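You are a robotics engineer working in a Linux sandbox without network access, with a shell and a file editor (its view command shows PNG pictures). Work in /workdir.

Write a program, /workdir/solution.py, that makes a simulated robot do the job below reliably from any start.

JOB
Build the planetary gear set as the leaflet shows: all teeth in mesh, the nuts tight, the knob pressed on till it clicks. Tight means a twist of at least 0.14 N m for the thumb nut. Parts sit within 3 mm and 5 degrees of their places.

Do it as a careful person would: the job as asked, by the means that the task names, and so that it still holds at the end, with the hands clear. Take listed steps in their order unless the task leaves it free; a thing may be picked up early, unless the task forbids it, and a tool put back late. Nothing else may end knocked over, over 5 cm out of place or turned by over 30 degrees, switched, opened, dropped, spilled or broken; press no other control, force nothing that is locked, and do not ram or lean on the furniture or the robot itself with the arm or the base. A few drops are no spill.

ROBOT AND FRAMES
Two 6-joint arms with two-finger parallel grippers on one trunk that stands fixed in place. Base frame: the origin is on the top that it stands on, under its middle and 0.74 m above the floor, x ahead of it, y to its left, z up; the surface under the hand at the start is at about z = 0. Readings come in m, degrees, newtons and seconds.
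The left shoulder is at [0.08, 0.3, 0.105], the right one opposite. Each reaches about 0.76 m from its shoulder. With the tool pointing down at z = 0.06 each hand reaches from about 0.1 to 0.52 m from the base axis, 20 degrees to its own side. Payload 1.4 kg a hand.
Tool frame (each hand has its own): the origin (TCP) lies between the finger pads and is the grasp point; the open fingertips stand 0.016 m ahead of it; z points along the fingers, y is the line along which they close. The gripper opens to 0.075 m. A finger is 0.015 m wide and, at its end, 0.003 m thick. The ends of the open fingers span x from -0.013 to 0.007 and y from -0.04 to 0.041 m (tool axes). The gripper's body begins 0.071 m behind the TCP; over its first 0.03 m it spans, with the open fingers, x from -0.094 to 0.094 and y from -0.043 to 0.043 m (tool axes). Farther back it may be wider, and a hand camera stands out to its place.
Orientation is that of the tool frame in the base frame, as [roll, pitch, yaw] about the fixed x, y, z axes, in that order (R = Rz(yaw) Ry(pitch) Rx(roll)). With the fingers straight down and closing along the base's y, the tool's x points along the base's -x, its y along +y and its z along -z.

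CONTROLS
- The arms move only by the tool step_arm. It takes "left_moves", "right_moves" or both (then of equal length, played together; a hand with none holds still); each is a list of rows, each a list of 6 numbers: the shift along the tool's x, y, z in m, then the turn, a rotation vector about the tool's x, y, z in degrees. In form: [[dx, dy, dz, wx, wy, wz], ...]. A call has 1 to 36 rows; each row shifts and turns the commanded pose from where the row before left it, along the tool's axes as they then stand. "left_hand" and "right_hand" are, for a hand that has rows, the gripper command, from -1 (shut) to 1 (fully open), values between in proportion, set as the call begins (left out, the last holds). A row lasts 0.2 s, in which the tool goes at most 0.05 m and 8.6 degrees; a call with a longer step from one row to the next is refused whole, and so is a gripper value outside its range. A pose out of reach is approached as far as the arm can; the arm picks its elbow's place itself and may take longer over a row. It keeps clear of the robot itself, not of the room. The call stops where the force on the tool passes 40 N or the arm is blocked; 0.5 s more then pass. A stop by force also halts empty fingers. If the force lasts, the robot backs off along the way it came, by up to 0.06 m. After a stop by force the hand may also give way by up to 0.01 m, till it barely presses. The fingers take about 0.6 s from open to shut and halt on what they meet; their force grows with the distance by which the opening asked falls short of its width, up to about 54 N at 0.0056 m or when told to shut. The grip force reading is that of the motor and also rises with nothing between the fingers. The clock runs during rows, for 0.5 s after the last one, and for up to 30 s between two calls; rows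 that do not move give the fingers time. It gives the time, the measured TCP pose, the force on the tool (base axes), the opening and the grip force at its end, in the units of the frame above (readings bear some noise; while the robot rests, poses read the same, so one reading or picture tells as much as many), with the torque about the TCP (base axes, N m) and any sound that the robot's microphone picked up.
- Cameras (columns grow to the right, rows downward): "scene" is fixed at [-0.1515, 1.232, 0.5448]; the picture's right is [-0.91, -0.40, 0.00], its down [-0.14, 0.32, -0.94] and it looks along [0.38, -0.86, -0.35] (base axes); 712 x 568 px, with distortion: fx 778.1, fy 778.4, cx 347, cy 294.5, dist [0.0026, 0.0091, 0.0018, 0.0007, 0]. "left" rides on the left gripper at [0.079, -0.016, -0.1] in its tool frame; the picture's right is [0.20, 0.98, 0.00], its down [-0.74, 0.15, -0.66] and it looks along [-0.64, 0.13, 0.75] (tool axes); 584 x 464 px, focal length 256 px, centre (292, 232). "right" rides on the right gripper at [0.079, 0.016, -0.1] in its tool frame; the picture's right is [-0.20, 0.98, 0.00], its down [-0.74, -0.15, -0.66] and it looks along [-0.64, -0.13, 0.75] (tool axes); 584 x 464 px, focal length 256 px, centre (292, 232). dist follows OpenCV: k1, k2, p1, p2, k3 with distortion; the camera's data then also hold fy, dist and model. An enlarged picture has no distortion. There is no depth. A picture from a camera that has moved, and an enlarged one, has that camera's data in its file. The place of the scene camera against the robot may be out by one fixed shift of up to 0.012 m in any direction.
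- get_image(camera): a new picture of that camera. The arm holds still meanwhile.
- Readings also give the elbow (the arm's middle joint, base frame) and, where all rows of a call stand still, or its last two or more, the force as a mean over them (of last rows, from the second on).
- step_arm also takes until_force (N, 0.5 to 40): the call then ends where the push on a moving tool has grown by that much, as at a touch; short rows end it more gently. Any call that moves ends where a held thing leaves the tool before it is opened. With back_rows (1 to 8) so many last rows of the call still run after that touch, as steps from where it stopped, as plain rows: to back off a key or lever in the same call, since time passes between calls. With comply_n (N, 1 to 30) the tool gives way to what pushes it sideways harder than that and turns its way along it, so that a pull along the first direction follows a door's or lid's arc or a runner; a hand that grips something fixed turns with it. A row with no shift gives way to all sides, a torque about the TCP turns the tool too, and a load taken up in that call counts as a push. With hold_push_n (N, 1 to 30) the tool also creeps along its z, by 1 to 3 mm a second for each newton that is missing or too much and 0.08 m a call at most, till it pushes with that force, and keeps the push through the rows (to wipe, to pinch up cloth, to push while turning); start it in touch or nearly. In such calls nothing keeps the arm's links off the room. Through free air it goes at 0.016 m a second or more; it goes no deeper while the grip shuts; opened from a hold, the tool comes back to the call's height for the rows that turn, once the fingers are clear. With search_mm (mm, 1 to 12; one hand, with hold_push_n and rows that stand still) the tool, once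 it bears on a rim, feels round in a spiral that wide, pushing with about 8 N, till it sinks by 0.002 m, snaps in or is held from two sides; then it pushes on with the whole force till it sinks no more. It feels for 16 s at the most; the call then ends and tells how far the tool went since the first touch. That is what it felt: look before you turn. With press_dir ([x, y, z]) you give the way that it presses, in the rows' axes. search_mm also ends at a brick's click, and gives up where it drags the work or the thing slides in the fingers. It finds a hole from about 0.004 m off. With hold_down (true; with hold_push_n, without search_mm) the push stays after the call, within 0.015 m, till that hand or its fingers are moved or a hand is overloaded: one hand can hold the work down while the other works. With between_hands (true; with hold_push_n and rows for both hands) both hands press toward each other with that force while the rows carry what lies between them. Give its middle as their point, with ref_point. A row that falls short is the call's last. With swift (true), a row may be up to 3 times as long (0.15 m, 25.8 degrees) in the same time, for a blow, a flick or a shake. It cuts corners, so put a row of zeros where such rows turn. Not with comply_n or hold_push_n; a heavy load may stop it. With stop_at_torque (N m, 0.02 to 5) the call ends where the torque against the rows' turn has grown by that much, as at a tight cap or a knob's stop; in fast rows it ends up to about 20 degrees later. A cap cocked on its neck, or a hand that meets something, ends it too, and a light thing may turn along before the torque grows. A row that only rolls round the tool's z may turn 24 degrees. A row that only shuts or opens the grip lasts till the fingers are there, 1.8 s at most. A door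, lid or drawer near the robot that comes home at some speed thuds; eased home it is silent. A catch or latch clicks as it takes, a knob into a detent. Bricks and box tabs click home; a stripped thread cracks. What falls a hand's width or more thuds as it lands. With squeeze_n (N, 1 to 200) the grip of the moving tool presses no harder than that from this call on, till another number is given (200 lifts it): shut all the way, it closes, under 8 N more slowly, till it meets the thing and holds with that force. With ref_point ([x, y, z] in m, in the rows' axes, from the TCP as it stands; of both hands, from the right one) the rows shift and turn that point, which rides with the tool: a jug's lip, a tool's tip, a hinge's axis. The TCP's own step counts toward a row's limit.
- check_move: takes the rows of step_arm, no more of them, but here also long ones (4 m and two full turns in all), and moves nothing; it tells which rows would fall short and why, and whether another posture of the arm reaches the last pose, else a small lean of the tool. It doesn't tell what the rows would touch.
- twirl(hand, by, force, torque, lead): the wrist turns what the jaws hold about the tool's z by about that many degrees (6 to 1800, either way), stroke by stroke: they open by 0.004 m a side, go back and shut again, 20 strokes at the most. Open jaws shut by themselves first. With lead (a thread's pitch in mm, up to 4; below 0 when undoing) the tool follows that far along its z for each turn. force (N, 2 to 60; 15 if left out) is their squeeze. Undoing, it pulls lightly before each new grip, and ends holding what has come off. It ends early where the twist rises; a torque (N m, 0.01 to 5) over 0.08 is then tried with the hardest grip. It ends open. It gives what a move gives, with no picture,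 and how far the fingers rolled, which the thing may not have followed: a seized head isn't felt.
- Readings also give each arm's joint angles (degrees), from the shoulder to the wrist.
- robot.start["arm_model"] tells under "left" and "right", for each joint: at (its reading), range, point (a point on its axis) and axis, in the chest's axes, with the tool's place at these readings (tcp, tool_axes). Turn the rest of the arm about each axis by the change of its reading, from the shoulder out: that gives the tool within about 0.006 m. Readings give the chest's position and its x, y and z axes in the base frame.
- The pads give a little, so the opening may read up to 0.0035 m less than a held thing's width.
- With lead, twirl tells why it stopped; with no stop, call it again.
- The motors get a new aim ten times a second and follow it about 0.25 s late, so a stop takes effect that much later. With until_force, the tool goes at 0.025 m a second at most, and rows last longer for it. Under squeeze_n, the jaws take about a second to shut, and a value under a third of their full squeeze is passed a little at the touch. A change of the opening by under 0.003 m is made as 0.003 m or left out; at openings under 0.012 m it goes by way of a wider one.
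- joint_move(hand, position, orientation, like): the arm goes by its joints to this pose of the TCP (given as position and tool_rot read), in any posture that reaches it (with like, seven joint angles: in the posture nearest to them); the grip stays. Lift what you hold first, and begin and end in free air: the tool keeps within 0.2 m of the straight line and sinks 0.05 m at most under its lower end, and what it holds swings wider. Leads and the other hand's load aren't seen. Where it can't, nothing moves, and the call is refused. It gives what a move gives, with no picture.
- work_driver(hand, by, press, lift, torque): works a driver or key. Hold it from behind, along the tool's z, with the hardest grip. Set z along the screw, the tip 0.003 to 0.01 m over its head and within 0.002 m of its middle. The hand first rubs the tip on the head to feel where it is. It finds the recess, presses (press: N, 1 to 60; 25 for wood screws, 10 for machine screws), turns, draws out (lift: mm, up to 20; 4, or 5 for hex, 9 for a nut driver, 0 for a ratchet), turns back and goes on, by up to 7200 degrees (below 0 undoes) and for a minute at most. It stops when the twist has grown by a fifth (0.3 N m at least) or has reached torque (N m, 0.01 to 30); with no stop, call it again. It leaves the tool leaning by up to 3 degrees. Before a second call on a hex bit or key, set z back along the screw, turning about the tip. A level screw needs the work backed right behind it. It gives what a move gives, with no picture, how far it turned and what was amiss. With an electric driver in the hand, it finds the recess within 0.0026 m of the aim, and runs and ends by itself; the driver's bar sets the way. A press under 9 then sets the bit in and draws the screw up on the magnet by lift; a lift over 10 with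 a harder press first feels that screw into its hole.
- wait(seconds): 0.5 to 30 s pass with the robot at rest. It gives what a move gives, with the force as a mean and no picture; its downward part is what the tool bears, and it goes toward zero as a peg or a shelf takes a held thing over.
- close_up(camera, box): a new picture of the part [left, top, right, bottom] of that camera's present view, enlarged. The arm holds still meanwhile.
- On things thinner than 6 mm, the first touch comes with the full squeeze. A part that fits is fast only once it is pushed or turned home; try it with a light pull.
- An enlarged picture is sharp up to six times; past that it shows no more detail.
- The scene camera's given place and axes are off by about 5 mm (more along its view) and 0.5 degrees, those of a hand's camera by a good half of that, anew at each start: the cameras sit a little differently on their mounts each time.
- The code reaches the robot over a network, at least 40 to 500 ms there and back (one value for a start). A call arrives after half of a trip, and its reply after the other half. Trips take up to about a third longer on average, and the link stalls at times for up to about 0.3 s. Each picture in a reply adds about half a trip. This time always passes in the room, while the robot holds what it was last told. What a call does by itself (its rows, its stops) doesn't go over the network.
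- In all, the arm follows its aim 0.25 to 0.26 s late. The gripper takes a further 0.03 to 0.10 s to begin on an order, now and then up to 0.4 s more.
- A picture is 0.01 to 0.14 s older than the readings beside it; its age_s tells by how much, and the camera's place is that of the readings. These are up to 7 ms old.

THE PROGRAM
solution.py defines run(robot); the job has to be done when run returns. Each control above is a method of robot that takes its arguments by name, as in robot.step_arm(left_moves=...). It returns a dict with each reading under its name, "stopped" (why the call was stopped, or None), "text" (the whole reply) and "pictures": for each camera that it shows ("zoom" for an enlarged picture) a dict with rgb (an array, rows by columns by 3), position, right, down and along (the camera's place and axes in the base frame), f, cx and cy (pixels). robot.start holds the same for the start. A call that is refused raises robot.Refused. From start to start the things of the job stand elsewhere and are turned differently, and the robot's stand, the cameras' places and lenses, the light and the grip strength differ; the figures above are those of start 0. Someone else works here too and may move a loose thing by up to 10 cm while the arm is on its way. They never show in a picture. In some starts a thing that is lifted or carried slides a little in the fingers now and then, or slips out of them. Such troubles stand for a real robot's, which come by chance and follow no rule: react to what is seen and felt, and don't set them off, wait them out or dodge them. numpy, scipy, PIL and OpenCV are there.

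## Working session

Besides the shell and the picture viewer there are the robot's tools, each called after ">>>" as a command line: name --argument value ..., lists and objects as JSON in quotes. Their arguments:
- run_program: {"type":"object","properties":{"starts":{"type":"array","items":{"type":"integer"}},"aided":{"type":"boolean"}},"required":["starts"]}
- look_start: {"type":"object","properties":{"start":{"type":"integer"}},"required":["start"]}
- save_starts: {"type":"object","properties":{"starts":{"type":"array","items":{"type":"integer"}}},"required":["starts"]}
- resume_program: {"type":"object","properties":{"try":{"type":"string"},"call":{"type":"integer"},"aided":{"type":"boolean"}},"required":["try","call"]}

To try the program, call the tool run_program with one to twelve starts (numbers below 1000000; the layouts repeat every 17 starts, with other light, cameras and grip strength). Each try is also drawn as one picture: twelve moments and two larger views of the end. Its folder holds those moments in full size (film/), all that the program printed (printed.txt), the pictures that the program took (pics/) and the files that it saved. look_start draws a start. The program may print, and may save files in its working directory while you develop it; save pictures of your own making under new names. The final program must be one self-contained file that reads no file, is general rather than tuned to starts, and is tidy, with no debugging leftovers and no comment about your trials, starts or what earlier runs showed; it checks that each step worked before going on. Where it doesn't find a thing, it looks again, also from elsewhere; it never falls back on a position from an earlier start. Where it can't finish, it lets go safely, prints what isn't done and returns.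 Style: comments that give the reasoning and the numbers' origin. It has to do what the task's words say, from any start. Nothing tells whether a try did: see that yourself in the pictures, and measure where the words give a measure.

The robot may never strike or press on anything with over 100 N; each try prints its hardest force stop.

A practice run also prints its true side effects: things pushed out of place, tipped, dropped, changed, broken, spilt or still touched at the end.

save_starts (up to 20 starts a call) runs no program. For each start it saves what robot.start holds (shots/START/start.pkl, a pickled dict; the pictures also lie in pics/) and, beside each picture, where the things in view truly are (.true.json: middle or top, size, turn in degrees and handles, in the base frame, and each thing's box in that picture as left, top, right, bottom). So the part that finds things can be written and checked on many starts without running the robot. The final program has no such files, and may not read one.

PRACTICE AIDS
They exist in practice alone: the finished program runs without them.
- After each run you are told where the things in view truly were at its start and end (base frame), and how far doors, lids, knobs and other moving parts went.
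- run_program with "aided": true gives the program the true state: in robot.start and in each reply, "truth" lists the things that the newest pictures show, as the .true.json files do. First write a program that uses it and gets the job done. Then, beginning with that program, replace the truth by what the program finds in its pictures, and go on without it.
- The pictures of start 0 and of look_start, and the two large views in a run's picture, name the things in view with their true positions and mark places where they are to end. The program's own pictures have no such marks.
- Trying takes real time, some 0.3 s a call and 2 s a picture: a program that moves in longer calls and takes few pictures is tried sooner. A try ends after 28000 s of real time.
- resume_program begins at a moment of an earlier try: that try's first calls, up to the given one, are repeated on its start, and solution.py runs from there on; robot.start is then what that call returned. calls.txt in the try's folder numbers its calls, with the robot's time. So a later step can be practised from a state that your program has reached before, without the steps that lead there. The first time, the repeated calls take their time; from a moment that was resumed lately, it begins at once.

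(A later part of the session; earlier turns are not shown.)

```bash
cd /workdir/dev; cat src/30_shapes.py src/40_vision.py
```

```text
# ---------------------------------------------------------------- shapes
# Every thing is a few convex solids (for its outline, for what it hides and for collisions)
# and a set of edges (for fitting it to pictures).

FACES = 18  # planes per solid: 16 sides, top and bottom


def lifted(outline, z):
    return np.c_[outline, np.full(len(outline), z)]


def circle(radius, count=16, centre=(0, 0)):
    return centre + polar(radius, np.arange(count) * TAU / count)


def rectangle(x0, x1, y0, y1):
    return np.array([[x0, y0], [x1, y0], [x1, y1], [x0, y1]])


def spun(outline, angle):
    return np.asarray(outline) @ turn(2, angle)[:2, :2].T


def traced(corners, spacing, closed=True):
    """Points along a polyline, each with its direction: rows of six numbers."""
    corners = np.vstack([corners, corners[:1]]) if closed else np.asarray(corners)
    legs = np.diff(corners, axis=0)
    lengths = norm(legs, axis=1)
    ends = np.cumsum(lengths)
    count = max(3, round(ends[-1] / spacing))
    along = (np.arange(count) + 0.5) * ends[-1] / count
    leg = np.searchsorted(ends, along)
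    direction = legs[leg] / lengths[leg, None]
    return np.c_[corners[leg + 1] - direction * (ends[leg] - along)[:, None], direction]


class Solid:
    """The convex body between two matching outlines in space."""

    def __init__(self, bottom, top):
        self.corners = np.vstack([bottom, top])
        planes = np.unique(ConvexHull(self.corners).equations.round(6), axis=0)
        self.planes = np.resize(planes, (FACES, 4))
        spacing = max(0.006, np.ptp(self.corners, axis=0).max() / 12)
        levels = np.linspace(0, 1, 2 + int(norm(top - bottom, axis=1).max() / spacing))
        rims = [bottom + share * (top - bottom) for share in levels]
        self.points = np.vstack([traced(rim, spacing)[:, :3] for rim in rims] + (rims if len(top) == 4 else []))


def prism(outline, z0, z1):
    return Solid(lifted(outline, z0), lifted(outline, z1))


class Body:
    """Solids put in their places: built from pairs of a list of solids and a pose."""

    def __init__(self, *groups):
        placed = [(solid, pose) for solids, pose in groups for solid in solids]
        self.corners = [act(pose, solid.corners) for solid, pose in placed]
        self.points = np.vstack([act(pose, solid.points) for solid, pose in placed])
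        self.planes = np.array([solid.planes @ inv(pose) for solid, pose in placed], np.float32)
        self.low = np.array([corners.min(0) for corners in self.corners])
        self.high = np.array([corners.max(0) for corners in self.corners])

    def hides(self, points, eye):
        """Which points lie behind or inside the body. It is shrunk a little, so as not to hide its own edges."""
        normals, levels = self.planes[..., :3], self.planes[..., 3] + 0.0003
        start = normals @ points.T.astype(np.float32) + levels[..., None]
        slope = (normals @ eye.astype(np.float32) + levels)[..., None] - start
        crossing = -start / np.where(slope == 0, 1e-9, slope)
        enter = np.where(slope < 0, crossing, 0).max(1)
        leave = np.where(slope >= 0, crossing, 1).min(1)
        return (enter < leave).any(0)

    def distance(self, points, limit):
        """Least distance of the points from the body (never overrated), up to limit."""
        least = limit
        near = (self.low < points.max(0) + limit).all(1) & (self.high > points.min(0) - limit).all(1)
        for k in np.flatnonzero(near):
            close = points[((points > self.low[k] - limit) & (points < self.high[k] + limit)).all(1)]
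            if len(close):
                least = min(least, (close @ self.planes[k, :, :3].T + self.planes[k, :, 3]).max(1).min())
        return least


class Shape:
    """A kind of thing, standing on z = 0. It looks the same after a turn by period (0: after any turn)."""

    def __init__(self, name, colour, period=0.0):
        self.name, self.colour, self.period = name, colour, period
        self.solids, self.cylinders, self.lines = [], [], np.zeros((0, 6))
        self.screens = []  # what hides its own edges: finer than the solids where it has teeth

    def line(self, outline, z, closed=True):
        spacing = np.clip(np.ptp(outline, axis=0).max() / 14, 0.0012, 0.005)
        self.lines = np.vstack([self.lines, traced(lifted(outline, z), spacing, closed)])
        return self

    def rim(self, radius, z, centre=(0, 0)):
        return self.line(circle(radius, 120, centre), z)

    def block(self, outline, z0, z1):
        self.solids.append(prism(outline, z0, z1))
        self.screens.append(self.solids[-1])
        return self

    def cylinder(self, radius, z0, z1, centre=(0, 0)):
        self.cylinders.append((np.array(centre), radius, z0, z1))
        return self.block(circle(radius, 16, centre), z0, z1)

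    def barrel(self, radius, z0, z1):
        return self.cylinder(radius, z0, z1).rim(radius, z0).rim(radius, z1)

    def lobed(self, radius, depth, z0, z1):
        """A grip with a wavy outline, one wave to a period."""
        angle = np.linspace(0, TAU, 240, endpoint=False)
        outline = polar(radius + depth * np.cos(angle * TAU / self.period), angle)
        for z in (z0, z1):
            self.lines = np.vstack([self.lines, traced(lifted(outline, z), radius / 16)])
        return self.block(circle(radius, 16), z0, z1)

    def teeth(self, radii, halves):
        """One tooth to a period, of these half widths at these radii (root first), 12 mm high with roof-shaped ends."""
        side, low, high = np.c_[radii, halves], 0.0016, 0.0104
        outline = np.vstack([side, side[::-1] * (1, -1)])
        outward = radii[-1] > radii[0]
        for angle in np.arange(0, TAU - 0.01, self.period):
            corners = spun(outline, angle)
            ways = [lifted(corners, high)]
            if outward:
                self.screens.append(prism(corners, low, high))
                ways += [lifted(corners, low)] + [[(*tip, low), (*tip, high)] for tip in corners[len(side) - 1:len(side) + 1]]
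            self.lines = np.vstack([self.lines] + [traced(way, 0.0025, False) for way in ways])
        if outward:
            self.screens.append(prism(circle(radii[0]), 0, 0.012))
            self.solids.append(prism(circle(radii[-1] - 0.001), 0, 0.012))
        return self

    def edges(self, eye):
        """The fixed edges, and the flanks of the cylinders as seen from eye."""
        edges = [self.lines]
        for centre, radius, z0, z1 in self.cylinders:
            sight = eye[:2] - centre
            if norm(sight) > 1.5 * radius:
                for way in (-1, 1):
                    flank = centre + polar(radius, bearing_of(sight) + way * np.arccos(radius / norm(sight)))
                    edges.append(traced([[*flank, z0], [*flank, z1]], max(0.0012, (z1 - z0) / 14), False))
        return np.vstack(edges)

    @property
    def height(self):
        return max(solid.corners[:, 2].max() for solid in self.solids)

    @property
    def radius(self):
        return max(norm(solid.corners[:, :2], axis=1).max() for solid in self.solids)


# The measures of the kit, in metres, were taken from close pictures of its parts.
POST_ANGLES = rad([90, 210, 330])
POSTS = polar(0.036, POST_ANGLES)
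POST_TOP, PIN_TOP, DISC_TOP = 0.076, 0.0465, 0.014


def stand_shape():
    shape = Shape("stand", "cream", TAU)
    corner = 0.0675 + polar(0.0105, np.linspace(0, TAU / 4, 4))
    plate = np.vstack([spun(corner, k * TAU / 4) for k in range(4)])
    shape.block(plate, 0, 0.0097).line(plate, 0.002).line(plate, 0.0097)
    shape.block(circle(0.0719), 0.0097, DISC_TOP).rim(0.0719, 0.0097).rim(0.0719, DISC_TOP)
    shape.cylinder(0.00383, 0.024, PIN_TOP).rim(0.00296, PIN_TOP)
    for angle, post in zip(POST_ANGLES, POSTS):
        pad = spun(rectangle(-0.070, -0.0576, -0.0108, 0.0108), angle)
        shape.block(pad, DISC_TOP, 0.022).line(pad, 0.022)
        shape.cylinder(0.00383, 0.018, POST_TOP - 0.001, post).rim(0.00296, POST_TOP, post)
    return shape


def ring_shape():
    shape = Shape("ring gear", "teal", TAU / 38).rim(0.06775, 0).rim(0.06775, 0.017).rim(0.0602, 0.017)
    for k in range(16):
        ends = (k + np.array([0, 1, 1, 0])) * TAU / 16
        shape.block(polar(np.array([0.06775, 0.06775, 0.0605, 0.0605]), ends), 0, 0.017)
    return shape.teeth((0.0602, 0.0547), (0.0042, 0.00115))


def carrier_shape():
    shape = Shape("carrier", "grey", TAU / 3).block(circle(0.019), 0, 0.008).rim(0.01125, 0.008)
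    arm = np.vstack([[0.0155, -0.011], (0.036, 0) + polar(0.011, np.linspace(-TAU / 4, TAU / 4, 13)), [0.0155, 0.011]])
    hub = polar(0.019, rad(np.linspace(42, 78, 6)))
    outline = np.vstack([spun(np.vstack([arm, hub]), angle) for angle in POST_ANGLES])
    for angle, post in zip(POST_ANGLES, POSTS):
        shape.block(spun(arm, angle), 0, 0.008).rim(0.0046, 0.008, post)
    return shape.line(outline, 0).line(outline, 0.008)


STAND, RING, CARRIER = stand_shape(), ring_shape(), carrier_shape()
SHORT = Shape("short spacer", "black").barrel(0.00797, 0.0001, 0.0079).rim(0.00485, 0.008)
BEARING = Shape("bearing", "black").barrel(0.011, 0, 0.007).rim(0.00946, 0.007).rim(0.00582, 0.007).rim(0.00457, 0.007)
PLANET = (Shape("planet gear", "yellow", TAU / 14).teeth((0.0169, 0.0206, 0.0234), (0.0025, 0.00235, 0.00095))
          .cylinder(0.01443, 0.012, 0.0215).rim(0.01443, 0.012).rim(0.0143, 0.022).rim(0.0085, 0.022).rim(0.0077, 0.021))
SUN = (Shape("sun gear", "red", TAU / 10).teeth((0.0112, 0.0145, 0.0174), (0.0022, 0.0023, 0.0009))
       .cylinder(0.009, 0.012, 0.0297).rim(0.009, 0.0297).cylinder(0.0055, 0.0297, 0.0368).rim(0.0055, 0.0368).rim(0.00435, 0.038))
LONG = Shape("long spacer", "white").barrel(0.00726, 0, 0.026).rim(0.005, 0.026).rim(0.0042, 0.0252)
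LONG_TOP = Shape("long spacer", "white").block(circle(0.0075), 0.025, 0.026)
NUT = (Shape("thumb nut", "black", TAU / 18).block(circle(0.008), 0, 0.0028).lobed(0.01257, 0.00038, 0.0028, 0.01365)
       .rim(0.0055, 0.014).rim(0.0046, 0.014))
KNOB = Shape("knob", "red", TAU / 12).cylinder(0.01, 0, 0.0289).rim(0.01, 0).lobed(0.0207, 0.0014, 0.0289, 0.0414)
PARTS = (SHORT, BEARING, PLANET, SUN, RING, LONG, CARRIER, NUT, KNOB)


def finger(way):
    """A finger whose pad lies at y = 0: straight on the camera's side, flaring on the other."""
    return Solid(lifted(rectangle(-0.006, 0.0075, 0, way * 0.0025), TIP),
                 lifted(rectangle(-0.055, 0.010, 0, way * 0.021), -0.047))


def jaws_shape(width):
    """The outline of the open fingers' ends, as their camera sees it."""
    shape = Shape("fingers", "black").block(circle(0.001), -0.2, -0.199)
    for way in (-1, 1):
        y = way * width / 2
        for ends in ([(-0.0082, y, 0.013), (-0.0303, y, -0.019)], [(-0.004, y, TIP), (0.0056, y, TIP)],
                     [(0.0076, y + way * 0.00225, 0.014), (0.0087, y + way * 0.0046, -0.004)]):
            shape.lines = np.vstack([shape.lines, traced(ends, 0.0012, False)])
    return shape


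FINGERS = {way: [finger(way)] for way in (-1, 1)}
# The fingers' brackets, their rails and the gripper's body.
PALM = [prism(rectangle(-0.08, -0.042, -0.035, 0.035), -0.06, -0.036),
        prism(rectangle(-0.1, 0.01, -0.043, 0.043), -0.075, -0.054),
        prism(rectangle(-0.094, 0.02, -0.043, 0.043), -0.125, -0.07)]
CAMERA = [prism(rectangle(0.02, 0.094, -0.03, 0.03), -0.125, -0.092)]
# One box round each of upper arm, forearm, wrist motor and roll motor, in the frames that links() gives.
LINKS = [[prism(rectangle(-0.04, 0.04, -0.045, 0.045), 0, 0.3)],
         [prism(rectangle(0, 0.27, -0.04, 0.04), 0.01, 0.1)],
         [prism(rectangle(0.035, 0.112, -0.036, 0.036), -0.04, 0.103)],
         [prism(rectangle(0.03, 0.09, -0.036, 0.036), -0.036, 0.036)]]
# The arms' feet and the leaning pole between them.
TRUNK = [prism(circle(0.048, 16, (-0.005, 0.005)), 0, 0.04),
         Solid(lifted(circle(0.04, 16, (-0.005, 0.005)), 0.04), lifted(circle(0.03, 16, (-0.25, 0.005)), 0.6))]
for foot in (-0.3, 0.3):
    TRUNK += [prism(rectangle(0.022, 0.098, foot - 0.102, foot + 0.102), 0, 0.008), prism(circle(0.05, 16, (0.06, foot)), 0, 0.14)]
# The leaflet's easel: its foot line runs along y through the origin, and its board leans back toward +x.
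LEAFLET_WIDTH = 0.405
LEAFLET = [Solid(lifted(rectangle(0, 0.2, -0.215, 0.215), 0), lifted(rectangle(0.14, 0.2, -0.215, 0.215), 0.28))]


def hand_groups(tool, width):
    return [(FINGERS[way], tool @ shift(0, way * width / 2, 0)) for way in (-1, 1)] + [(PALM, tool)]


# ---------------------------------------------------------------- pictures and edge fitting

# Brightness, red against green, and yellow against blue: an edge may show in any of them.
CHANNELS = np.array([[0.3, 0.5, 0.2], [0.7, -0.7, 0], [0.35, 0.35, -0.7]], np.float32).T


class Picture:
    """A hand camera's picture. Its place follows from the joint readings, so it improves with the calibration."""

    def __init__(self, arm, shot):
        self.arm, self.rgb, self.width = arm, shot["rgb"], arm.width
        self.f, self.centre = shot["f"], np.array([shot["cx"], shot["cy"]]) - 0.5
        self.size = np.array(self.rgb.shape[1::-1])
        q = inverse(arm.side, camera_frame(shot) @ inv(arm.given_mount))
        self.q = arm.q if q is None else q

    @property
    def tool(self):
        return self.arm.pose_at(self.q)

    @property
    def camera(self):
        return self.tool @ self.arm.mount

    def pixels(self, seen):
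        """Pixels of points in the camera's frame."""
        return self.f * seen[..., :2] / np.maximum(seen[..., 2:], 1e-3) + self.centre

    def project(self, points):
        return self.pixels(act(inv(self.camera), points))

    def ground(self, pixels, z=0.0):
        """Where the rays of these pixels meet the level z."""
        camera, pixels = self.camera, np.asarray(pixels, float)
        rays = np.concatenate([(pixels - self.centre) / self.f, np.ones_like(pixels[..., :1])], -1) @ camera[:3, :3].T
        return camera[:3, 3] + rays * (z - camera[2, 3]) / np.minimum(rays[..., 2:], -1e-3)

    def contains(self, pixels, border=2):
        return ((pixels > border) & (pixels < self.size - 1 - border)).all(-1)

    def silhouette(self, body):
        mask, view = np.zeros(self.rgb.shape[:2], np.uint8), inv(self.camera)
        for corners in body.corners:
            pixels = np.clip(self.pixels(act(view, corners)), -4000, 4000)
            cv2.fillConvexPoly(mask, cv2.convexHull(np.round(pixels * 16).astype(np.int32)), 1, shift=4)
        return mask


def photograph(arm, points=None):
    """The hand camera's view, enlarged round these points (by 6 at most, past which it gains no detail)."""
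    if points is None:
        return Picture(arm, arm.robot.get_image(camera=arm.name)["pictures"][arm.name])
    whole = Picture(arm, arm.robot.start["pictures"][arm.name])
    pixels = np.clip(whole.pixels(act(inv(arm.camera), points)), 0, whole.size)
    half = whole.size / 2 * np.clip((np.ptp(pixels, axis=0) / whole.size).max(), 1 / 6, 0.99)
    middle = np.clip((pixels.min(0) + pixels.max(0)) / 2, half, whole.size - half)
    box = np.r_[middle - half, middle + half].astype(int).tolist()
    return Picture(arm, arm.robot.close_up(camera=arm.name, box=box)["pictures"]["zoom"])


def overview(arm):
    """The upper half of the hand camera's view, which the fingers leave free, at twice the size."""
    tiles = [arm.robot.close_up(camera=arm.name, box=[x, 0, x + 292, 232])["pictures"]["zoom"] for x in (0, 292)]
    return Picture(arm, {**tiles[0], "rgb": np.hstack([tile["rgb"] for tile in tiles])})


def surroundings(shape, pose, margin):
    """Points that a picture has to hold in order to show the shape with this margin."""
    outline = circle(shape.radius + margin)
    return act(pose, np.vstack([lifted(outline, 0), lifted(outline, shape.height)]))


def sample(image, pixels):
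    return cv2.remap(image, pixels.astype(np.float32), None, cv2.INTER_LINEAR, borderMode=cv2.BORDER_REPLICATE)


def edge_candidates(image, pixels, normals, reach):
    """Offsets and strengths of the three strongest edges along each normal."""
    offsets = np.arange(-reach - 2, reach + 3.0)
    track = pixels[:, None] + offsets[:, None] * normals[:, None]
    sideways = (normals[:, ::-1] * [1, -1])[:, None]
    profile = sum(sample(image, track + k * sideways) for k in (-1.2, 0, 1.2)) / 3
    slope = norm(profile[:, 2:] - profile[:, :-2], axis=2) / 2
    before, here, after = slope[:, :-2], slope[:, 1:-1], slope[:, 2:]
    strength = np.where((here >= before) & (here > after), here, 0)
    place = offsets[2:-2] + 0.5 * (before - after) / np.minimum(before - 2 * here + after, -1e-6)
    best = np.argsort(-strength, 1)[:, :3]
    strength = np.take_along_axis(strength, best, 1)
    return np.where(strength > 0, np.take_along_axis(place, best, 1), 99), strength


def best_shift(image, pixels, normals, reach):
    """The shift in the picture that lays the model's edges on the most edges of like direction."""
    stride = max(1, reach // 14)
    smooth = cv2.GaussianBlur(image, (0, 0), 0.6 * stride)
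    gx, gy = cv2.Sobel(smooth, -1, 1, 0), cv2.Sobel(smooth, -1, 0, 1)
    weight = 1 / ((gx * gx + gy * gy).sum(2) + (40 / stride) ** 2)
    direction = np.dstack([(gx * gx - gy * gy).sum(2) * weight, 2 * (gx * gy).sum(2) * weight])
    steps = np.arange(-reach, reach + 1, stride)
    shifts = np.stack(np.meshgrid(steps, steps), -1).reshape(-1, 2)
    found = cv2.remap(direction, (pixels[:, None] + shifts).astype(np.float32), None, cv2.INTER_NEAREST)
    wanted = np.c_[normals[:, 0] ** 2 - normals[:, 1] ** 2, 2 * normals[:, 0] * normals[:, 1]]
    return shifts[(found * wanted[:, None]).sum(2).mean(0).argmax()]


class Fit:
    """Moves a shape from a guessed pose until its edges lie on those of a picture.

    doubt gives the guess's standard deviations along and about its own axes; search and reach (metres)
    bound the first sideways search and the edge search; cover holds whatever may hide the shape.
    quality is the share of the visible edge points that found an edge, count their number.
    """

    def __init__(self, picture, shape, guess, doubt, cover=(), search=0.0, reach=0.002):
        self.picture, self.shape = picture, shape
        self.cover = [] if cover is None else list(cover) + hand_groups(picture.tool, picture.width)
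        self.seen = first = inv(picture.camera) @ guess
        self.quality = self.count = 0
        image = cv2.GaussianBlur(picture.rgb.astype(np.float32), (0, 0), 0.8) @ CHANNELS
        scale = picture.f / max(first[2, 3], 0.05)
        if search:
            points, pixels, normals = self.visible_edges()
            if len(points) < 12:
                return
            self.seen = shift(*best_shift(image, pixels, normals, int(search * scale)) / scale, 0) @ first
        prior = np.diag(1 / np.square(doubt))
        for span in np.geomspace(np.clip(reach * scale, 4, 24), 3, 3).round().astype(int):
            points, pixels, normals = self.visible_edges()
            if len(points) < 12:
                return
            offsets, strength = edge_candidates(image, pixels, normals, span)
            trust = strength ** 2.5 / (strength ** 2 + 25) / 4
            for spread in np.geomspace(span / 2, max(span / 6, 0.8), 5):
                seen = act(self.seen, points)
                misses = offsets - ((picture.pixels(seen) - pixels) * normals).sum(1)[:, None]
                weights = trust * np.exp(-0.5 * (misses / spread) ** 2)
                weights /= weights.sum(1, keepdims=True) + 0.1
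                push = picture.f / seen[:, 2:] * np.c_[normals, -(normals * seen[:, :2]).sum(1) / seen[:, 2]]
                push = push @ self.seen[:3, :3]
                slopes = np.c_[push, np.cross(points, push)] / (2 * spread)
                self.information = (slopes.T * weights.sum(1)) @ slopes
                pull = slopes.T @ (weights * misses).sum(1) / (2 * spread) - prior @ to_vector(inv(first) @ self.seen)
                self.seen = self.seen @ to_pose(np.linalg.solve(self.information + prior, pull))
        self.points, self.support = points, weights.sum(1)
        self.quality, self.count = np.mean(self.support > 0.5), len(points)

    @property
    def pose(self):
        return self.picture.camera @ self.seen

    def visible_edges(self):
        """The edge points in view: in the shape's frame, as pixels, and their normals in the picture."""
        picture, pose = self.picture, self.pose
        edges = self.shape.edges(inv(self.seen)[:3, 3])
        edges = edges[picture.contains(picture.pixels(act(self.seen, edges[:, :3])))]
        body = Body((self.shape.screens, pose), *self.cover)
        edges = edges[~body.hides(act(pose, edges[:, :3]), picture.camera[:3, 3])]
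        pixels = picture.pixels(act(self.seen, edges[:, :3]))
        along = picture.pixels(act(self.seen, edges[:, :3] + 1e-4 * edges[:, 3:])) - pixels
        return edges[:, :3], pixels, along[:, ::-1] * [1, -1] / (norm(along, axis=1)[:, None] + 1e-12)


PRESENT = 0.45  # a part that is there fits with a quality of 0.55 to 1, one that isn't with 0.35 at most


def outline_ring(picture, guess, doubt):
    """The ring's rough pose, from how far the largest teal patch extends in each direction."""
    teal = (log_colours(picture.rgb)[..., 0] < -0.3).astype(np.uint8)
    patches = cv2.findContours(cv2.morphologyEx(teal, cv2.MORPH_OPEN, np.ones((3, 3))), cv2.RETR_EXTERNAL, cv2.CHAIN_APPROX_SIMPLE)[0]
    if not patches:
        return guess
    pixels, ways = max(patches, key=cv2.contourArea)[:, 0], circle(1, 36)
    ways = ways[picture.contains(pixels[(pixels @ ways.T).argmax(0)], 3)]
    rims = np.vstack([lifted(circle(RING.radius, 90), z) for z in (0, RING.height)])

    def misses(x):
        extent = (picture.project(act(guess @ to_pose(x), rims)) @ ways.T).max(0)
        return np.r_[(extent - (pixels @ ways.T).max(0)) / 3, x / doubt]

    return guess @ to_pose(least_squares(misses, np.zeros(6), x_scale=doubt, loss="soft_l1").x)


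def fit_any_turn(picture, shape, guess, doubt, cover=(), search=0.0):
    """The best fit from first guesses whose teeth or lobes stand 3 mm apart."""
    count = int(np.clip(np.ceil(shape.period * shape.radius / 0.003), 1, 12))
    starts = [(guess, search)]
    if shape is RING:  # a slight lean puts its rim so far off that the edges would be mixed up
        starts.append((outline_ring(picture, guess, doubt), 0.0))
    fits = [Fit(picture, shape, pose @ turn(2, wrap(k / count, 1) * shape.period), doubt, cover, first)
            for pose, first in starts for k in range(count)]
    return max(fits, key=lambda fit: fit.quality)


def leeway(shape, place, lean):
    """The doubt about a part's pose: of its place, of its lean, and of its turn if that shows."""
    return [place] * 3 + [lean + 0.3 * shape.radius] * 2 + [0.2 if shape.period else 1e-4]
```

```bash
cd /workdir/dev; cat src/45_blobs.py src/50_bench.py src/55_calib.py
```

```text
# ---------------------------------------------------------------- finding things on the wood
# Colours are logarithms of ratios (red/green, green/blue) and of brightness, taken relative to the
# wood around: that cancels each camera's cast and exposure, and most shadows.


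def log_colours(rgb):
    red, green, blue = np.log(cv2.GaussianBlur(rgb.astype(np.float32), (0, 0), 0.8) + 8).transpose(2, 0, 1)
    return np.dstack([red - green, green - blue, green])


def wood_tint(pictures):
    """The commonest warm colour in these pictures."""
    colours = np.vstack([log_colours(picture.rgb[::6, ::6]).reshape(-1, 3) for picture in pictures])
    warm = colours[(colours[:, 0] + colours[:, 1] > 0.33) & (colours[:, 2] > 4.2)]
    return np.median(warm, 0)


def hull_of(mask):
    corners = cv2.findNonZero(mask.astype(np.uint8))
    return mask if corners is None else cv2.fillConvexPoly(np.zeros(mask.shape, np.uint8), cv2.convexHull(corners), 1) > 0


class Blobs:
    """Splits a picture into bare wood and patches of other colours."""

    def __init__(self, picture, tint):
        self.picture = picture
        colours = log_colours(picture.rgb) - tint.astype(np.float32)
        small = cv2.resize(colours, None, fx=1 / 8, fy=1 / 8, interpolation=cv2.INTER_AREA)
        woody = ((np.abs(small - (0, 0, 0.1)) < (0.09, 0.14, 0.7)).all(2)).astype(np.float32)[..., None]
        spread = np.clip(picture.f / 250, 2, 8)
        around = cv2.GaussianBlur(small * woody, (0, 0), spread) / (cv2.GaussianBlur(woody, (0, 0), spread)[..., None] + 0.02)
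        self.colours = colours - cv2.resize(around, tuple(picture.size))
        red, yellow, light = self.colours.transpose(2, 0, 1)
        self.hues = {"red": red > 0.35, "yellow": (yellow > 0.35) & (red < 0.35), "teal": red < -0.45}
        other = (red + yellow < -0.15) | (light < -0.62) | (red > 0.35) | (yellow > 0.35)
        hand = picture.silhouette(Body(*hand_groups(picture.tool, picture.width)))
        self.clear = cv2.dilate(hand, np.ones((3, 3)), iterations=int(picture.f / 30)) == 0
        self.other = cv2.morphologyEx(other.astype(np.uint8), cv2.MORPH_CLOSE, np.ones((3, 3))) & self.clear
        self.wood = self.clear & (self.other == 0)
        self.border = cv2.erode(self.clear.astype(np.uint8), np.ones((3, 3)), borderValue=0) == 0
        self.pale = red + yellow < -0.08

    def patches(self):
        """Filled masks of the patches that are no smaller than a spacer and no larger than the stand."""
        for contour in cv2.findContours(self.other, cv2.RETR_EXTERNAL, cv2.CHAIN_APPROX_SIMPLE)[0]:
            if len(contour) > 4:
                footprint = self.picture.ground(contour[:, 0])[:, :2].astype(np.float32)
                if 0.7e-4 < cv2.contourArea(footprint) < 0.045 and norm(footprint - self.picture.arm.base, axis=1).max() < 1:
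                    yield cv2.drawContours(np.zeros_like(self.other), [contour], 0, 1, -1) > 0

    def candidates(self, patch):
        """The kinds that a patch of this colour may be."""
        coloured = (self.other[patch] > 0).sum()
        for hue, mask in self.hues.items():
            if mask[patch].sum() > 0.45 * coloured:
                return [shape for shape in PARTS if shape.colour == hue]
        light = np.median(self.colours[patch][:, 2])
        return [STAND, CARRIER, BEARING] + [SHORT, NUT] * bool(light < -0.45) + [LONG] * bool(light > -0.5)

    def match(self, patch, shape):
        """Lays the shape's outline on the patch; gives their overlap (0 to 1) and the shape's pose."""
        picture, best = self.picture, (0, None)
        if shape is CARRIER:
            patch = patch & (self.other > 0)
        if shape is RING:
            patch = hull_of(patch) & self.clear
        rows, columns = np.nonzero(patch)
        level = np.vstack([solid.corners for solid in shape.solids])[:, 2].min() / 2 + shape.height / 2
        middle = picture.ground([columns.mean(), rows.mean()], level)
        for yaw in {STAND: rad(np.arange(0, 90, 10)), CARRIER: rad(np.arange(0, 120, 12))}.get(shape, [0]):
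            place = middle[:2]
            for _ in range(4 if shape in (STAND, RING) else 2):
                outline = picture.silhouette(Body((shape.solids, standing(*place, 0, yaw)))) > 0
                outline = (hull_of(outline) if shape is RING else outline) & self.clear
                moments = cv2.moments(outline.astype(np.uint8), True)
                if not 0.35 < moments["m00"] / len(rows) < 3:
                    return best
                centre = np.array([moments["m10"], moments["m01"]]) / moments["m00"]
                place = place + (middle - picture.ground(centre, level))[:2]
            common = np.count_nonzero(outline & patch)
            best = max(best, (common / (moments["m00"] + len(rows) - common), standing(*place, 0, yaw)), key=lambda match: match[0])
        return best

    def share_in_view(self, shape, pose):
        pixels = self.picture.project(act(pose, np.vstack([solid.points for solid in shape.solids])))
        inside = pixels[self.picture.contains(pixels, 4)].astype(int)
        return self.clear[inside[:, 1], inside[:, 0]].sum() / len(pixels)

    def things(self):
        """Shape, pose and overlap of what the patches most likely are. Only large things may be partly out of view."""
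        for patch in self.patches():
            cut = (patch & self.border).any()
            shapes = [shape for shape in self.candidates(patch) if not cut or shape in (STAND, RING)]
            matches = [(*self.match(patch, shape), shape) for shape in shapes]
            if LONG in shapes:  # its flank mirrors the wood: it may show as only a little paler, or not at all
                near = cv2.dilate(patch.astype(np.uint8), np.ones((3, 3)), iterations=int(np.sqrt(patch.sum()) / 2)) > 0
                matches.append((*self.match(patch | self.pale & near, LONG), LONG))
                if np.percentile(self.colours[patch][:, 2], 60) > 0:
                    matches.append((*self.match(patch, LONG_TOP), LONG))
            overlap, pose, shape = max(matches, key=lambda match: match[0], default=(0, None, None))
            if overlap > (0.7 if cut else 0.5) and self.share_in_view(shape, pose) > 0.45:
                yield shape, pose, overlap



# ---------------------------------------------------------------- what stands where, and free paths


class Thing:
    def __init__(self, shape, pose):
        self.shape, self.pose = shape, pose
        self.votes = {}  # evidence for each kind that it may be
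        self.misses = 0  # how often a close look did not bear it out

    @property
    def place(self):
        return self.pose[:2, 3]

    @property
    def weight(self):
        return sum(self.votes.values())

    def add(self, shape, pose, weight):
        share = weight / (self.weight + weight)
        self.votes[shape] = self.votes.get(shape, 0) + weight
        self.shape = max(self.votes, key=self.votes.get)
        self.pose = standing(*self.place + share * (pose[:2, 3] - self.place), 0, yaw_of(pose if share > 0.5 else self.pose))


class TableMap:
    """The table from above in cells of 5 mm: how often each was seen, as bare wood, and as printed paper."""

    CELL, CORNER, SIZE = 0.005, np.array([-0.2, -1.0]), (260, 400)

    def __init__(self):
        cells = np.moveaxis(np.indices(self.SIZE), 0, -1)
        self.points = np.dstack([self.CORNER + cells * self.CELL, np.zeros(self.SIZE)])
        self.layers = np.zeros(self.SIZE + (3,), np.float32)

    def add(self, blobs):
        picture, light = blobs.picture, blobs.colours[..., 2]
        strokes = cv2.medianBlur(light, 5) - cv2.blur(light, (9, 9)) < -0.12
        paper = (blobs.other > 0) & (light > -0.7) & (blobs.colours[..., :2].sum(2) > -0.6)
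        printed = paper & (cv2.blur((strokes & ~blobs.wood).astype(np.float32), (41, 41)) > 0.03)
        layers = np.dstack([blobs.clear, blobs.wood, printed]).astype(np.float32)
        layers = cv2.remap(layers, picture.project(self.points).astype(np.float32), None, cv2.INTER_NEAREST)
        # Errors of the camera's tilt grow with the square of the range, so near views count for more.
        self.layers += layers / (norm(self.points - picture.camera[:3, 3], axis=2)[..., None] / 0.5) ** 4

    def shares(self, places):
        """Shares of wood and of print at these places; none where the table was never seen."""
        cells = ((places - self.CORNER) / self.CELL)[..., ::-1].astype(np.float32)
        layers = cv2.remap(self.layers, cells.reshape(-1, cells.shape[-2], 2), None, cv2.INTER_LINEAR)
        return (layers[..., 1:] / (layers[..., :1] + 1e-3)).reshape(places.shape)

    def leaflet(self, stand):
        """The leaflet's foot line: print behind it, wood before it and beside it. It faces the stand."""
        across = np.linspace(-0.48, 0.48, 13) * LEAFLET_WIDTH
        face = np.array([(x, y) for x in (0.004, 0.015, 0.04, 0.09) for y in across])
        front = np.array([(x, y) for x in (-0.006, -0.015, -0.03) for y in across])
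        sides = np.array([(x, way * y * LEAFLET_WIDTH) for x in (0.005, 0.02) for y in (0.52, 0.55, 0.6) for way in (-1, 1)])

        def score(places, yaw):
            wood, printed = np.moveaxis(self.shares(places[:, None] + spun(np.vstack([face, front, sides]), yaw)), 2, 0)
            behind, before, beside = np.split(wood, np.cumsum([len(face), len(front)]), axis=1)
            return printed[:, :len(face)].mean(1) - behind.mean(1) + before.mean(1) + beside.mean(1)

        best = -np.inf, None, None
        for yaw in rad(np.arange(-90, 91, 4)):
            places = stand + spun(grid(0.3, 0.012) + (0.4, 0), yaw)
            scores = score(places, yaw)
            best = max(best, (scores.max(), places[scores.argmax()], yaw), key=lambda found: found[0])
        for yaw in best[2] + rad(np.arange(-4, 4.1, 1)):
            places = best[1] + grid(0.018, 0.003)
            scores = score(places, yaw)
            best = max(best, (scores.max(), places[scores.argmax()], yaw), key=lambda found: found[0])
        return standing(*best[1], 0, best[2]) if best[0] > 1.6 else None


class Room:
    """Measures how clear one arm, with its fingers at this width and this load, is of the given obstacles."""

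    UPPER = Body((LINKS[0], np.eye(4)))

    def __init__(self, arm, obstacles, width, load=None):
        self.arm, self.obstacles = arm, Body(*obstacles)
        groups = hand_groups(np.eye(4), width) + [(CAMERA, np.eye(4))]
        self.bulk = Body(*groups[2:]).points
        self.hand = Body(*groups, *([(load.shape.solids, load.pose)] if load else []))

    def gap(self, q, limit=0.03):
        """Least distance from any obstacle, and of the hand's body from the table and its own upper arm, up to limit."""
        frames = links(self.arm.side, q + self.arm.offset)
        tool = frames[-1] @ self.arm.skew
        points = [act(tool, self.hand.points)] + [act(pose, link[0].points) for pose, link in zip(frames[1:], LINKS[1:])]
        gap = min(limit, act(tool, self.bulk)[:, 2].min())
        gap = self.UPPER.distance(act(inv(frames[0]), points[0]), gap) if gap > -0.004 else gap
        gap = self.obstacles.distance(np.vstack(points), gap) if gap > -0.004 else gap
        return self.hand.distance(act(inv(tool), self.obstacles.points), gap) if gap > -0.004 else gap

    def cramped(self, q):
        """Whether the hand is so near its own shoulder that the robot's guard may stop it."""
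        return norm(act(self.arm.pose_at(q), self.bulk)[:, :2] - self.arm.base, axis=1).min() < 0.095

    def height(self, q):
        return act(self.arm.pose_at(q), self.hand.points)[:, 2].min()

    def route(self, goal):
        """Joint-space legs to the goal that keep clear of everything and stay above the loose parts."""
        start = self.arm.q
        gap = min(0.025, self.gap(start), self.gap(goal)) - 0.003
        height = min(0.08, self.height(start), self.height(goal)) - 0.004

        def detours(q):
            raised = [q - rad([0, lift, 0, 0, 0, 0]) for lift in (8, 16)]
            return [[]] + [[via] for via in raised + [tucked(q)]] + [[raised[0], tucked(q)]]

        def clear(a, b):
            count = 2 + int(np.abs((b - a) * (0.5, 0.5, 0.4, 0.25, 0.2, 0.15)).sum() / 0.015)
            shares = sorted(np.arange(1, count + 1) / count, key=lambda share: abs(share - 0.5))
            return all(self.height(q) > height and self.gap(q, gap + 0.001) > gap for q in a + np.outer(shares, b - a))

        paths = [out + back[::-1] + [goal] for out in detours(start) for back in detours(goal)]
        known = {}
        for path in sorted(paths, key=lambda path: np.abs(np.diff([start] + path, axis=0)).sum()):
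            for a, b in zip([start] + path, path):
                key = a.tobytes(), b.tobytes()
                known[key] = known[key] if key in known else clear(a, b)
                if not known[key]:
                    break
            else:
                return path
        return None


def tucked(q):
    """The arm drawn in over its own foot, the hand 0.25 m up: above the parts and short of the leaflet."""
    return np.r_[q[0], rad([-30, 102, 80, 90]), q[5]]


PARKED = tucked(rad([-90, 0, 0, 0, 0, 0]))

# ---------------------------------------------------------------- calibration
# The hands lie some degrees from where they are read. Constant errors of the joint readings and a small
# skew of the hand explain that to about 0.8 mm and 0.25 degrees; views of the stand reveal them.

LOOSE = (0.02, 0.02, 0.04, 0.06, 0.06, 0.15)  # doubt about a pose seen with an uncalibrated arm


def calibrate(arms, fits):
    """Sets the arms' errors so that all these fits of the stand agree, and gives the stand's pose."""
    first = standing(*fits[0].pose[:2, 3], 0, yaw_of(fits[0].pose))
    floor = np.diag(np.square([0.0008] * 3 + [0.004] * 3))
    weights = [np.linalg.cholesky(np.linalg.inv(4 * np.linalg.inv(fit.information + np.eye(6)) + floor)).T for fit in fits]
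    doubt = np.tile([0.035] * 6 + [0.002] * 3 + [0.007] * 3, len(arms))

    def misses(x):
        for arm, errors in zip(arms, x[3:].reshape(-1, 12)):
            arm.offset, arm.skew = errors[:6], to_pose(errors[6:])
        view = inv(first @ standing(x[0], x[1], 0, x[2]))
        return np.concatenate([weight @ to_vector(view @ fit.pose) for weight, fit in zip(weights, fits)] + [x[3:] / doubt])

    start = np.concatenate([np.zeros(3)] + [np.r_[arm.offset, to_vector(arm.skew)] for arm in arms])
    x = least_squares(misses, start, x_scale=0.01, loss="soft_l1", f_scale=2, max_nfev=15).x
    misses(x)
    return first @ standing(x[0], x[1], 0, x[2])


def fit_stand_anyhow(picture, pose, cover=()):
    """The square plate leaves four ways for the posts to stand: all are fitted, the best first."""
    fits = [Fit(picture, STAND, pose @ turn(2, k * TAU / 4), LOOSE, cover, reach=0.02) for k in range(4)]
    fits = [Fit(picture, STAND, fit.pose, LOOSE, cover, reach=0.005) for fit in fits]
    return sorted(fits, key=lambda fit: -fit.quality)


def measure_mount(arm):
    """Finds the open fingertips in their own camera, which sits some millimetres off its given place."""
    shape, doubt = jaws_shape(arm.width), [0.003] * 3 + [0.001] * 3
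    picture = photograph(arm, act(arm.pose, shape.lines[:, :3] * (1.5, 1.25, 1.5)))
    fit = Fit(picture, shape, picture.tool, doubt, None, search=0.008, reach=0.004)
    fit = Fit(picture, shape, fit.pose, doubt, None)
    if fit.quality > arm.mount_quality:
        # The camera stays where the calibration has it; it is the tool that moves.
        arm.skew, arm.mount, arm.mount_quality = arm.skew @ arm.mount @ fit.seen, inv(fit.seen), fit.quality


def viewpoints(room, target, chance, count):
    """Random joint angles, well clear of everything, from which the target shows above the fingertips."""
    arm, sight, found = room.arm, np.array([0, -0.45, 1]) / np.hypot(0.45, 1), []
    for _ in range(4000):
        rotation = hand_pose((0, 0, 0), chance.uniform(0, TAU), chance.uniform(-0.3, 0.8)) @ turn(0, chance.uniform(-0.5, 0.5))
        distance = chance.uniform(0.2, 0.3 + 0.4 * norm(target[:2] - arm.base))
        pose = frame(position=target - act(rotation @ arm.mount, distance * sight)) @ rotation
        q = arm.joints(pose, rad(8)) if pose[2, 3] > 0.13 and len(found) < count else None
        if q is not None and room.gap(q, 0.04) >= 0.04:
            found.append((q, distance))
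    return found


def telling_views(room, stand, chance, count):
    """Joint angles for views of the stand, each picked for what it adds to the knowledge of the arm's errors."""
    arm, views = room.arm, []
    for q, distance in viewpoints(room, stand[:3, 3] + 0.03 * UP, chance, 120):
        seen = inv(stand) @ arm.pose_at(q)
        nudged = [arm.pose_at(q + 1e-4 * unit) for unit in np.eye(6)]
        nudged += [arm.pose_at(q) @ to_pose(1e-4 * unit) for unit in np.eye(6)]
        nudged += [standing(*1e-4 * unit) @ arm.pose_at(q) for unit in np.eye(4)[[0, 1, 3]]]
        slopes = np.array([to_vector(inv(stand) @ other @ inv(seen)) for other in nudged]).T / 1e-4
        views.append((q, slopes / np.array([0.0008] * 3 + [0.004] * 3)[:, None] * min(1, 0.27 / distance)))
    known, picked = np.diag(1 / np.square([0.035] * 6 + [0.002] * 3 + [0.007] * 3 + [0.1] * 3)), []
    while views and len(picked) < count:
        q, slopes = views.pop(int(np.argmax([np.linalg.slogdet(known + slopes.T @ slopes)[1] for _, slopes in views])))
        known += slopes.T @ slopes
        picked.append(q)
    return sorted(picked, key=lambda q: q[5])
```

```bash
cd /workdir/dev; cat src/60_world.py
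```

```text
# ---------------------------------------------------------------- the bench as a whole


class Bench:
    """What is known of the bench, and the arms' ways across it."""

    def __init__(self, robot):
        self.arms = [Arm(robot, name) for name in ("left", "right")]  # after the survey, the builder comes first
        self.stand = self.leaflet = None
        self.loose = []  # things on the table
        self.built = []  # things on the stand, with poses in the stand's frame
        self.table, self.tints = TableMap(), {}
        self.stale = False  # whether things were taken since the table was mapped
        self.chance = np.random.default_rng(0)

    @property
    def builder(self):
        return self.arms[0]

    def other(self, arm):
        return self.arms[arm is self.arms[0]]

    def work(self):
        """The stand and what is on it."""
        return [(STAND.solids, self.stand)] + [(thing.shape.solids, self.stand @ thing.pose) for thing in self.built]

    def around(self, without=None):
        return [thing for thing in self.loose if thing is not without and thing.weight > 0.03]

    def room(self, arm, width, load=None, without=None):
        other = self.other(arm)
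        obstacles = [(TRUNK, np.eye(4))] + self.work() + [(LEAFLET, self.leaflet)] * (self.leaflet is not None)
        obstacles += [(thing.shape.solids, thing.pose) for thing in self.around(without)]
        obstacles += list(zip(LINKS, links(other.side, PARKED + other.offset))) + hand_groups(other.pose_at(PARKED), other.width)
        return Room(arm, obstacles, width, load)

    def travel(self, arm, q, opening=None):
        """Moves an arm through free air. Only one arm is out at a time."""
        if q is not PARKED:
            self.park(self.other(arm))
        path = None if q is None else self.room(arm, max(arm.width, opening or 0), arm.load).route(q)
        if path is None:
            raise Trouble("the %s arm has no free way" % arm.name)
        arm.follow(path, rest=1, opening=opening)
        if np.abs(arm.q - q).max() > rad(8):
            raise Trouble("the %s arm fell short" % arm.name)

    def reach(self, arm, pose, opening=None):
        self.travel(arm, arm.joints(pose, 0), opening)

    def park(self, arm):
        if np.abs(arm.q - PARKED).max() > rad(8):
            self.travel(arm, PARKED)

    def sweep(self, arm):
        """Pictures of the arm's side of the table, from high over its foot, looking left and then right of it."""
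        pictures = []
        for each in self.arms:
            self.park(each)
        for roll, azimuths in ((-100, range(-90, 52, 20)), (80, range(90, -72, -20))):
            for azimuth in azimuths:
                arm.follow([tucked(rad([azimuth, 0, 0, 0, 0, roll]))], rest=1)
                pictures.append(overview(arm))
        arm.follow([PARKED])
        self.tints[arm.name] = wood_tint(pictures)
        return pictures

    def blobs(self, picture):
        return Blobs(picture, self.tints[picture.arm.name])

    def notice(self, pictures):
        """Adds these pictures to the map of the table, and what they show to the loose things."""
        sightings = []
        for picture in pictures:
            blobs, eye = self.blobs(picture), picture.camera[:3, 3]
            self.table.add(blobs)
            for shape, pose, overlap in blobs.things():
                # A sighting counts for more the better it matches, the nearer the camera and the nearer the stand.
                offset = act(inv(self.stand), pose[:3, 3])
                weight = overlap ** 4 * min(1, (0.45 / norm(pose[:3, 3] - eye)) ** 4) * np.exp(-(norm(offset) / 0.65) ** 6)
                if shape is not STAND and np.abs(offset).max() > 0.08 and norm(pose[:2, 3] - picture.arm.base) < 0.9:
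                    sightings.append((shape, pose, weight))
        for shape, pose, weight in sorted(sightings, key=lambda sighting: -sighting[2]):
            gaps = [norm(thing.place - pose[:2, 3]) / (0.012 + 0.7 * min(shape.radius, thing.shape.radius)) for thing in self.loose]
            if min(gaps, default=2) > 1:
                self.loose.append(Thing(shape, pose))
                gaps.append(0)
            self.loose[np.argmin(gaps)].add(shape, pose, weight + 1e-9)
        LOG('things', [(t.shape.name[:5], (t.place * 1e3).round().astype(int).tolist(), round(float(t.weight), 2)) for t in self.around()])

    def chart(self, pictures):
        self.table, self.loose = TableMap(), []
        self.notice(pictures)
        self.leaflet = self.table.leaflet(self.stand[:2, 3])

    def look_at(self, arm, place):
        """A wide picture of a place from one of its nearer and steeper viewpoints, another one each time."""
        views = viewpoints(self.room(arm, arm.width, arm.load), np.r_[place, 0], self.chance, 12)
        if not views:
            raise Trouble("the %s arm can't look there" % arm.name)
        self.travel(arm, min(views, key=lambda view: abs(view[1] - 0.33) - 0.2 * (arm.pose_at(view[0]) @ arm.mount)[2, 3] / view[1])[0])
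        picture = overview(arm)
        LOG('look', picture=picture)
        return picture

    def look_round(self, place, count=2):
        arm = min(self.arms, key=lambda arm: norm(arm.base - place) + 0.15 * (arm is not self.builder))
        self.notice([self.look_at(arm, place) for _ in range(count)])

    def search(self, round_number):
        """Looks for things again: by sweeps as at first, and in every other round from close by, all round the stand."""
        if round_number % 2 == 0:
            self.notice([picture for arm in self.arms for picture in self.sweep(arm)])
            return
        places = self.stand[:2, 3] + np.vstack([circle(0.17, 6), circle(0.4, 10)])
        for place in places[self.table.shares(places[:, None] + circle(0.06, 8))[..., 0].max(1) > 0.5]:
            with contextlib.suppress(Trouble):
                self.look_round(place, 1)

    def survey(self):
        """Finds everything, and with the stand as a gauge, the errors of both arms."""
        for arm in self.arms:
            measure_mount(arm)
            arm.follow([tucked(arm.q * (1, 0, 0, 0, 0, 0)), PARKED])
        pictures, fits = [], []
        while not fits:
            if len(pictures) > 70:
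                raise Trouble("the stand is not to be seen")
            pictures += [picture for arm in self.arms for picture in self.sweep(arm)]
            fits = [fit_stand_anyhow(picture, pose)[0] for picture in pictures
                    for shape, pose, _ in self.blobs(picture).things() if shape is STAND]
            fits = sorted([fit for fit in fits if fit.quality > 0.75], key=lambda fit: -fit.quality * fit.count)
        fits = [fit for fit in fits if (np.abs(to_vector(inv(fits[0].pose) @ fit.pose)) < [0.15] * 3 + [0.4] * 3).all()]
        self.stand = calibrate(self.arms, fits)
        self.arms.sort(key=lambda arm: norm(arm.base - self.stand[:2, 3]))
        self.chart(pictures)
        for arm in self.arms:
            for q in telling_views(self.room(arm, FULL_OPENING), self.stand, self.chance, 8):
                with contextlib.suppress(Trouble):
                    self.travel(arm, q)
                if arm.mount_quality < 0.9:
                    measure_mount(arm)
                known = sum(fit.picture.arm is arm for fit in fits) > 1
                picture = photograph(arm, surroundings(STAND, self.stand, 0.01 if known else 0.06))
                fit = Fit(picture, STAND, self.stand, LOOSE, search=0.02 if known else 0.06, reach=0.01)
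                fit = Fit(picture, STAND, fit.pose, LOOSE, reach=0.003)
                LOG('view', arm.name, fit=fit)
                if fit.quality > 0.7:
                    fits.append(fit)
                    self.stand = calibrate(self.arms, fits)
            self.park(arm)
        self.chart(pictures)

    def view_stand(self, arm):
        """The stand's pose as this arm sees it from where it is: its remaining errors cancel near here."""
        picture = photograph(arm, surroundings(STAND, self.stand, -0.02))
        cover = self.work()[1:] + ([(arm.load.shape.solids, arm.pose @ arm.load.pose)] if arm.load else [])
        fit = Fit(picture, STAND, self.stand, (0.003, 0.003, 0.002, 0.004, 0.004, 0.02), cover, search=0.004)
        LOG('stand', to_vector(inv(self.stand) @ fit.pose) * 1e3, fit=fit)
        if fit.quality < 0.5:
            raise Astray("the stand is not where it was")
        self.stand = standing(*fit.pose[:2, 3], 0, yaw_of(fit.pose))
        return fit.pose

    def find_stand(self):
        """Finds the stand again, with what is on it, within 0.1 m of where it was."""
        for _ in range(3):
            picture, fits = self.look_at(self.builder, self.stand[:2, 3]), []
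            for offset in np.vstack([(0, 0), circle(0.07, 6)]):
                pose = shift(*offset, 0) @ self.stand
                for search, reach in ((0.045, 0.012), (0, 0.005), (0, 0.002)):
                    cover = [(thing.shape.solids, pose @ thing.pose) for thing in self.built]
                    fit = Fit(picture, STAND, pose, (0.02, 0.02, 0.003, 0.006, 0.006, 0.15), cover, search, reach)
                    pose = standing(*fit.pose[:2, 3], 0, yaw_of(fit.pose))
                fits.append((fit.quality * (fit.count > 80), pose, fit))
            quality, pose, fit = max(fits, key=lambda found: found[0])
            LOG('found stand', to_vector(inv(self.stand) @ pose) * 1e3, fit=fit)
            if quality > 0.6:
                self.stand = pose
                return
        raise Trouble("the stand is not to be seen")
```

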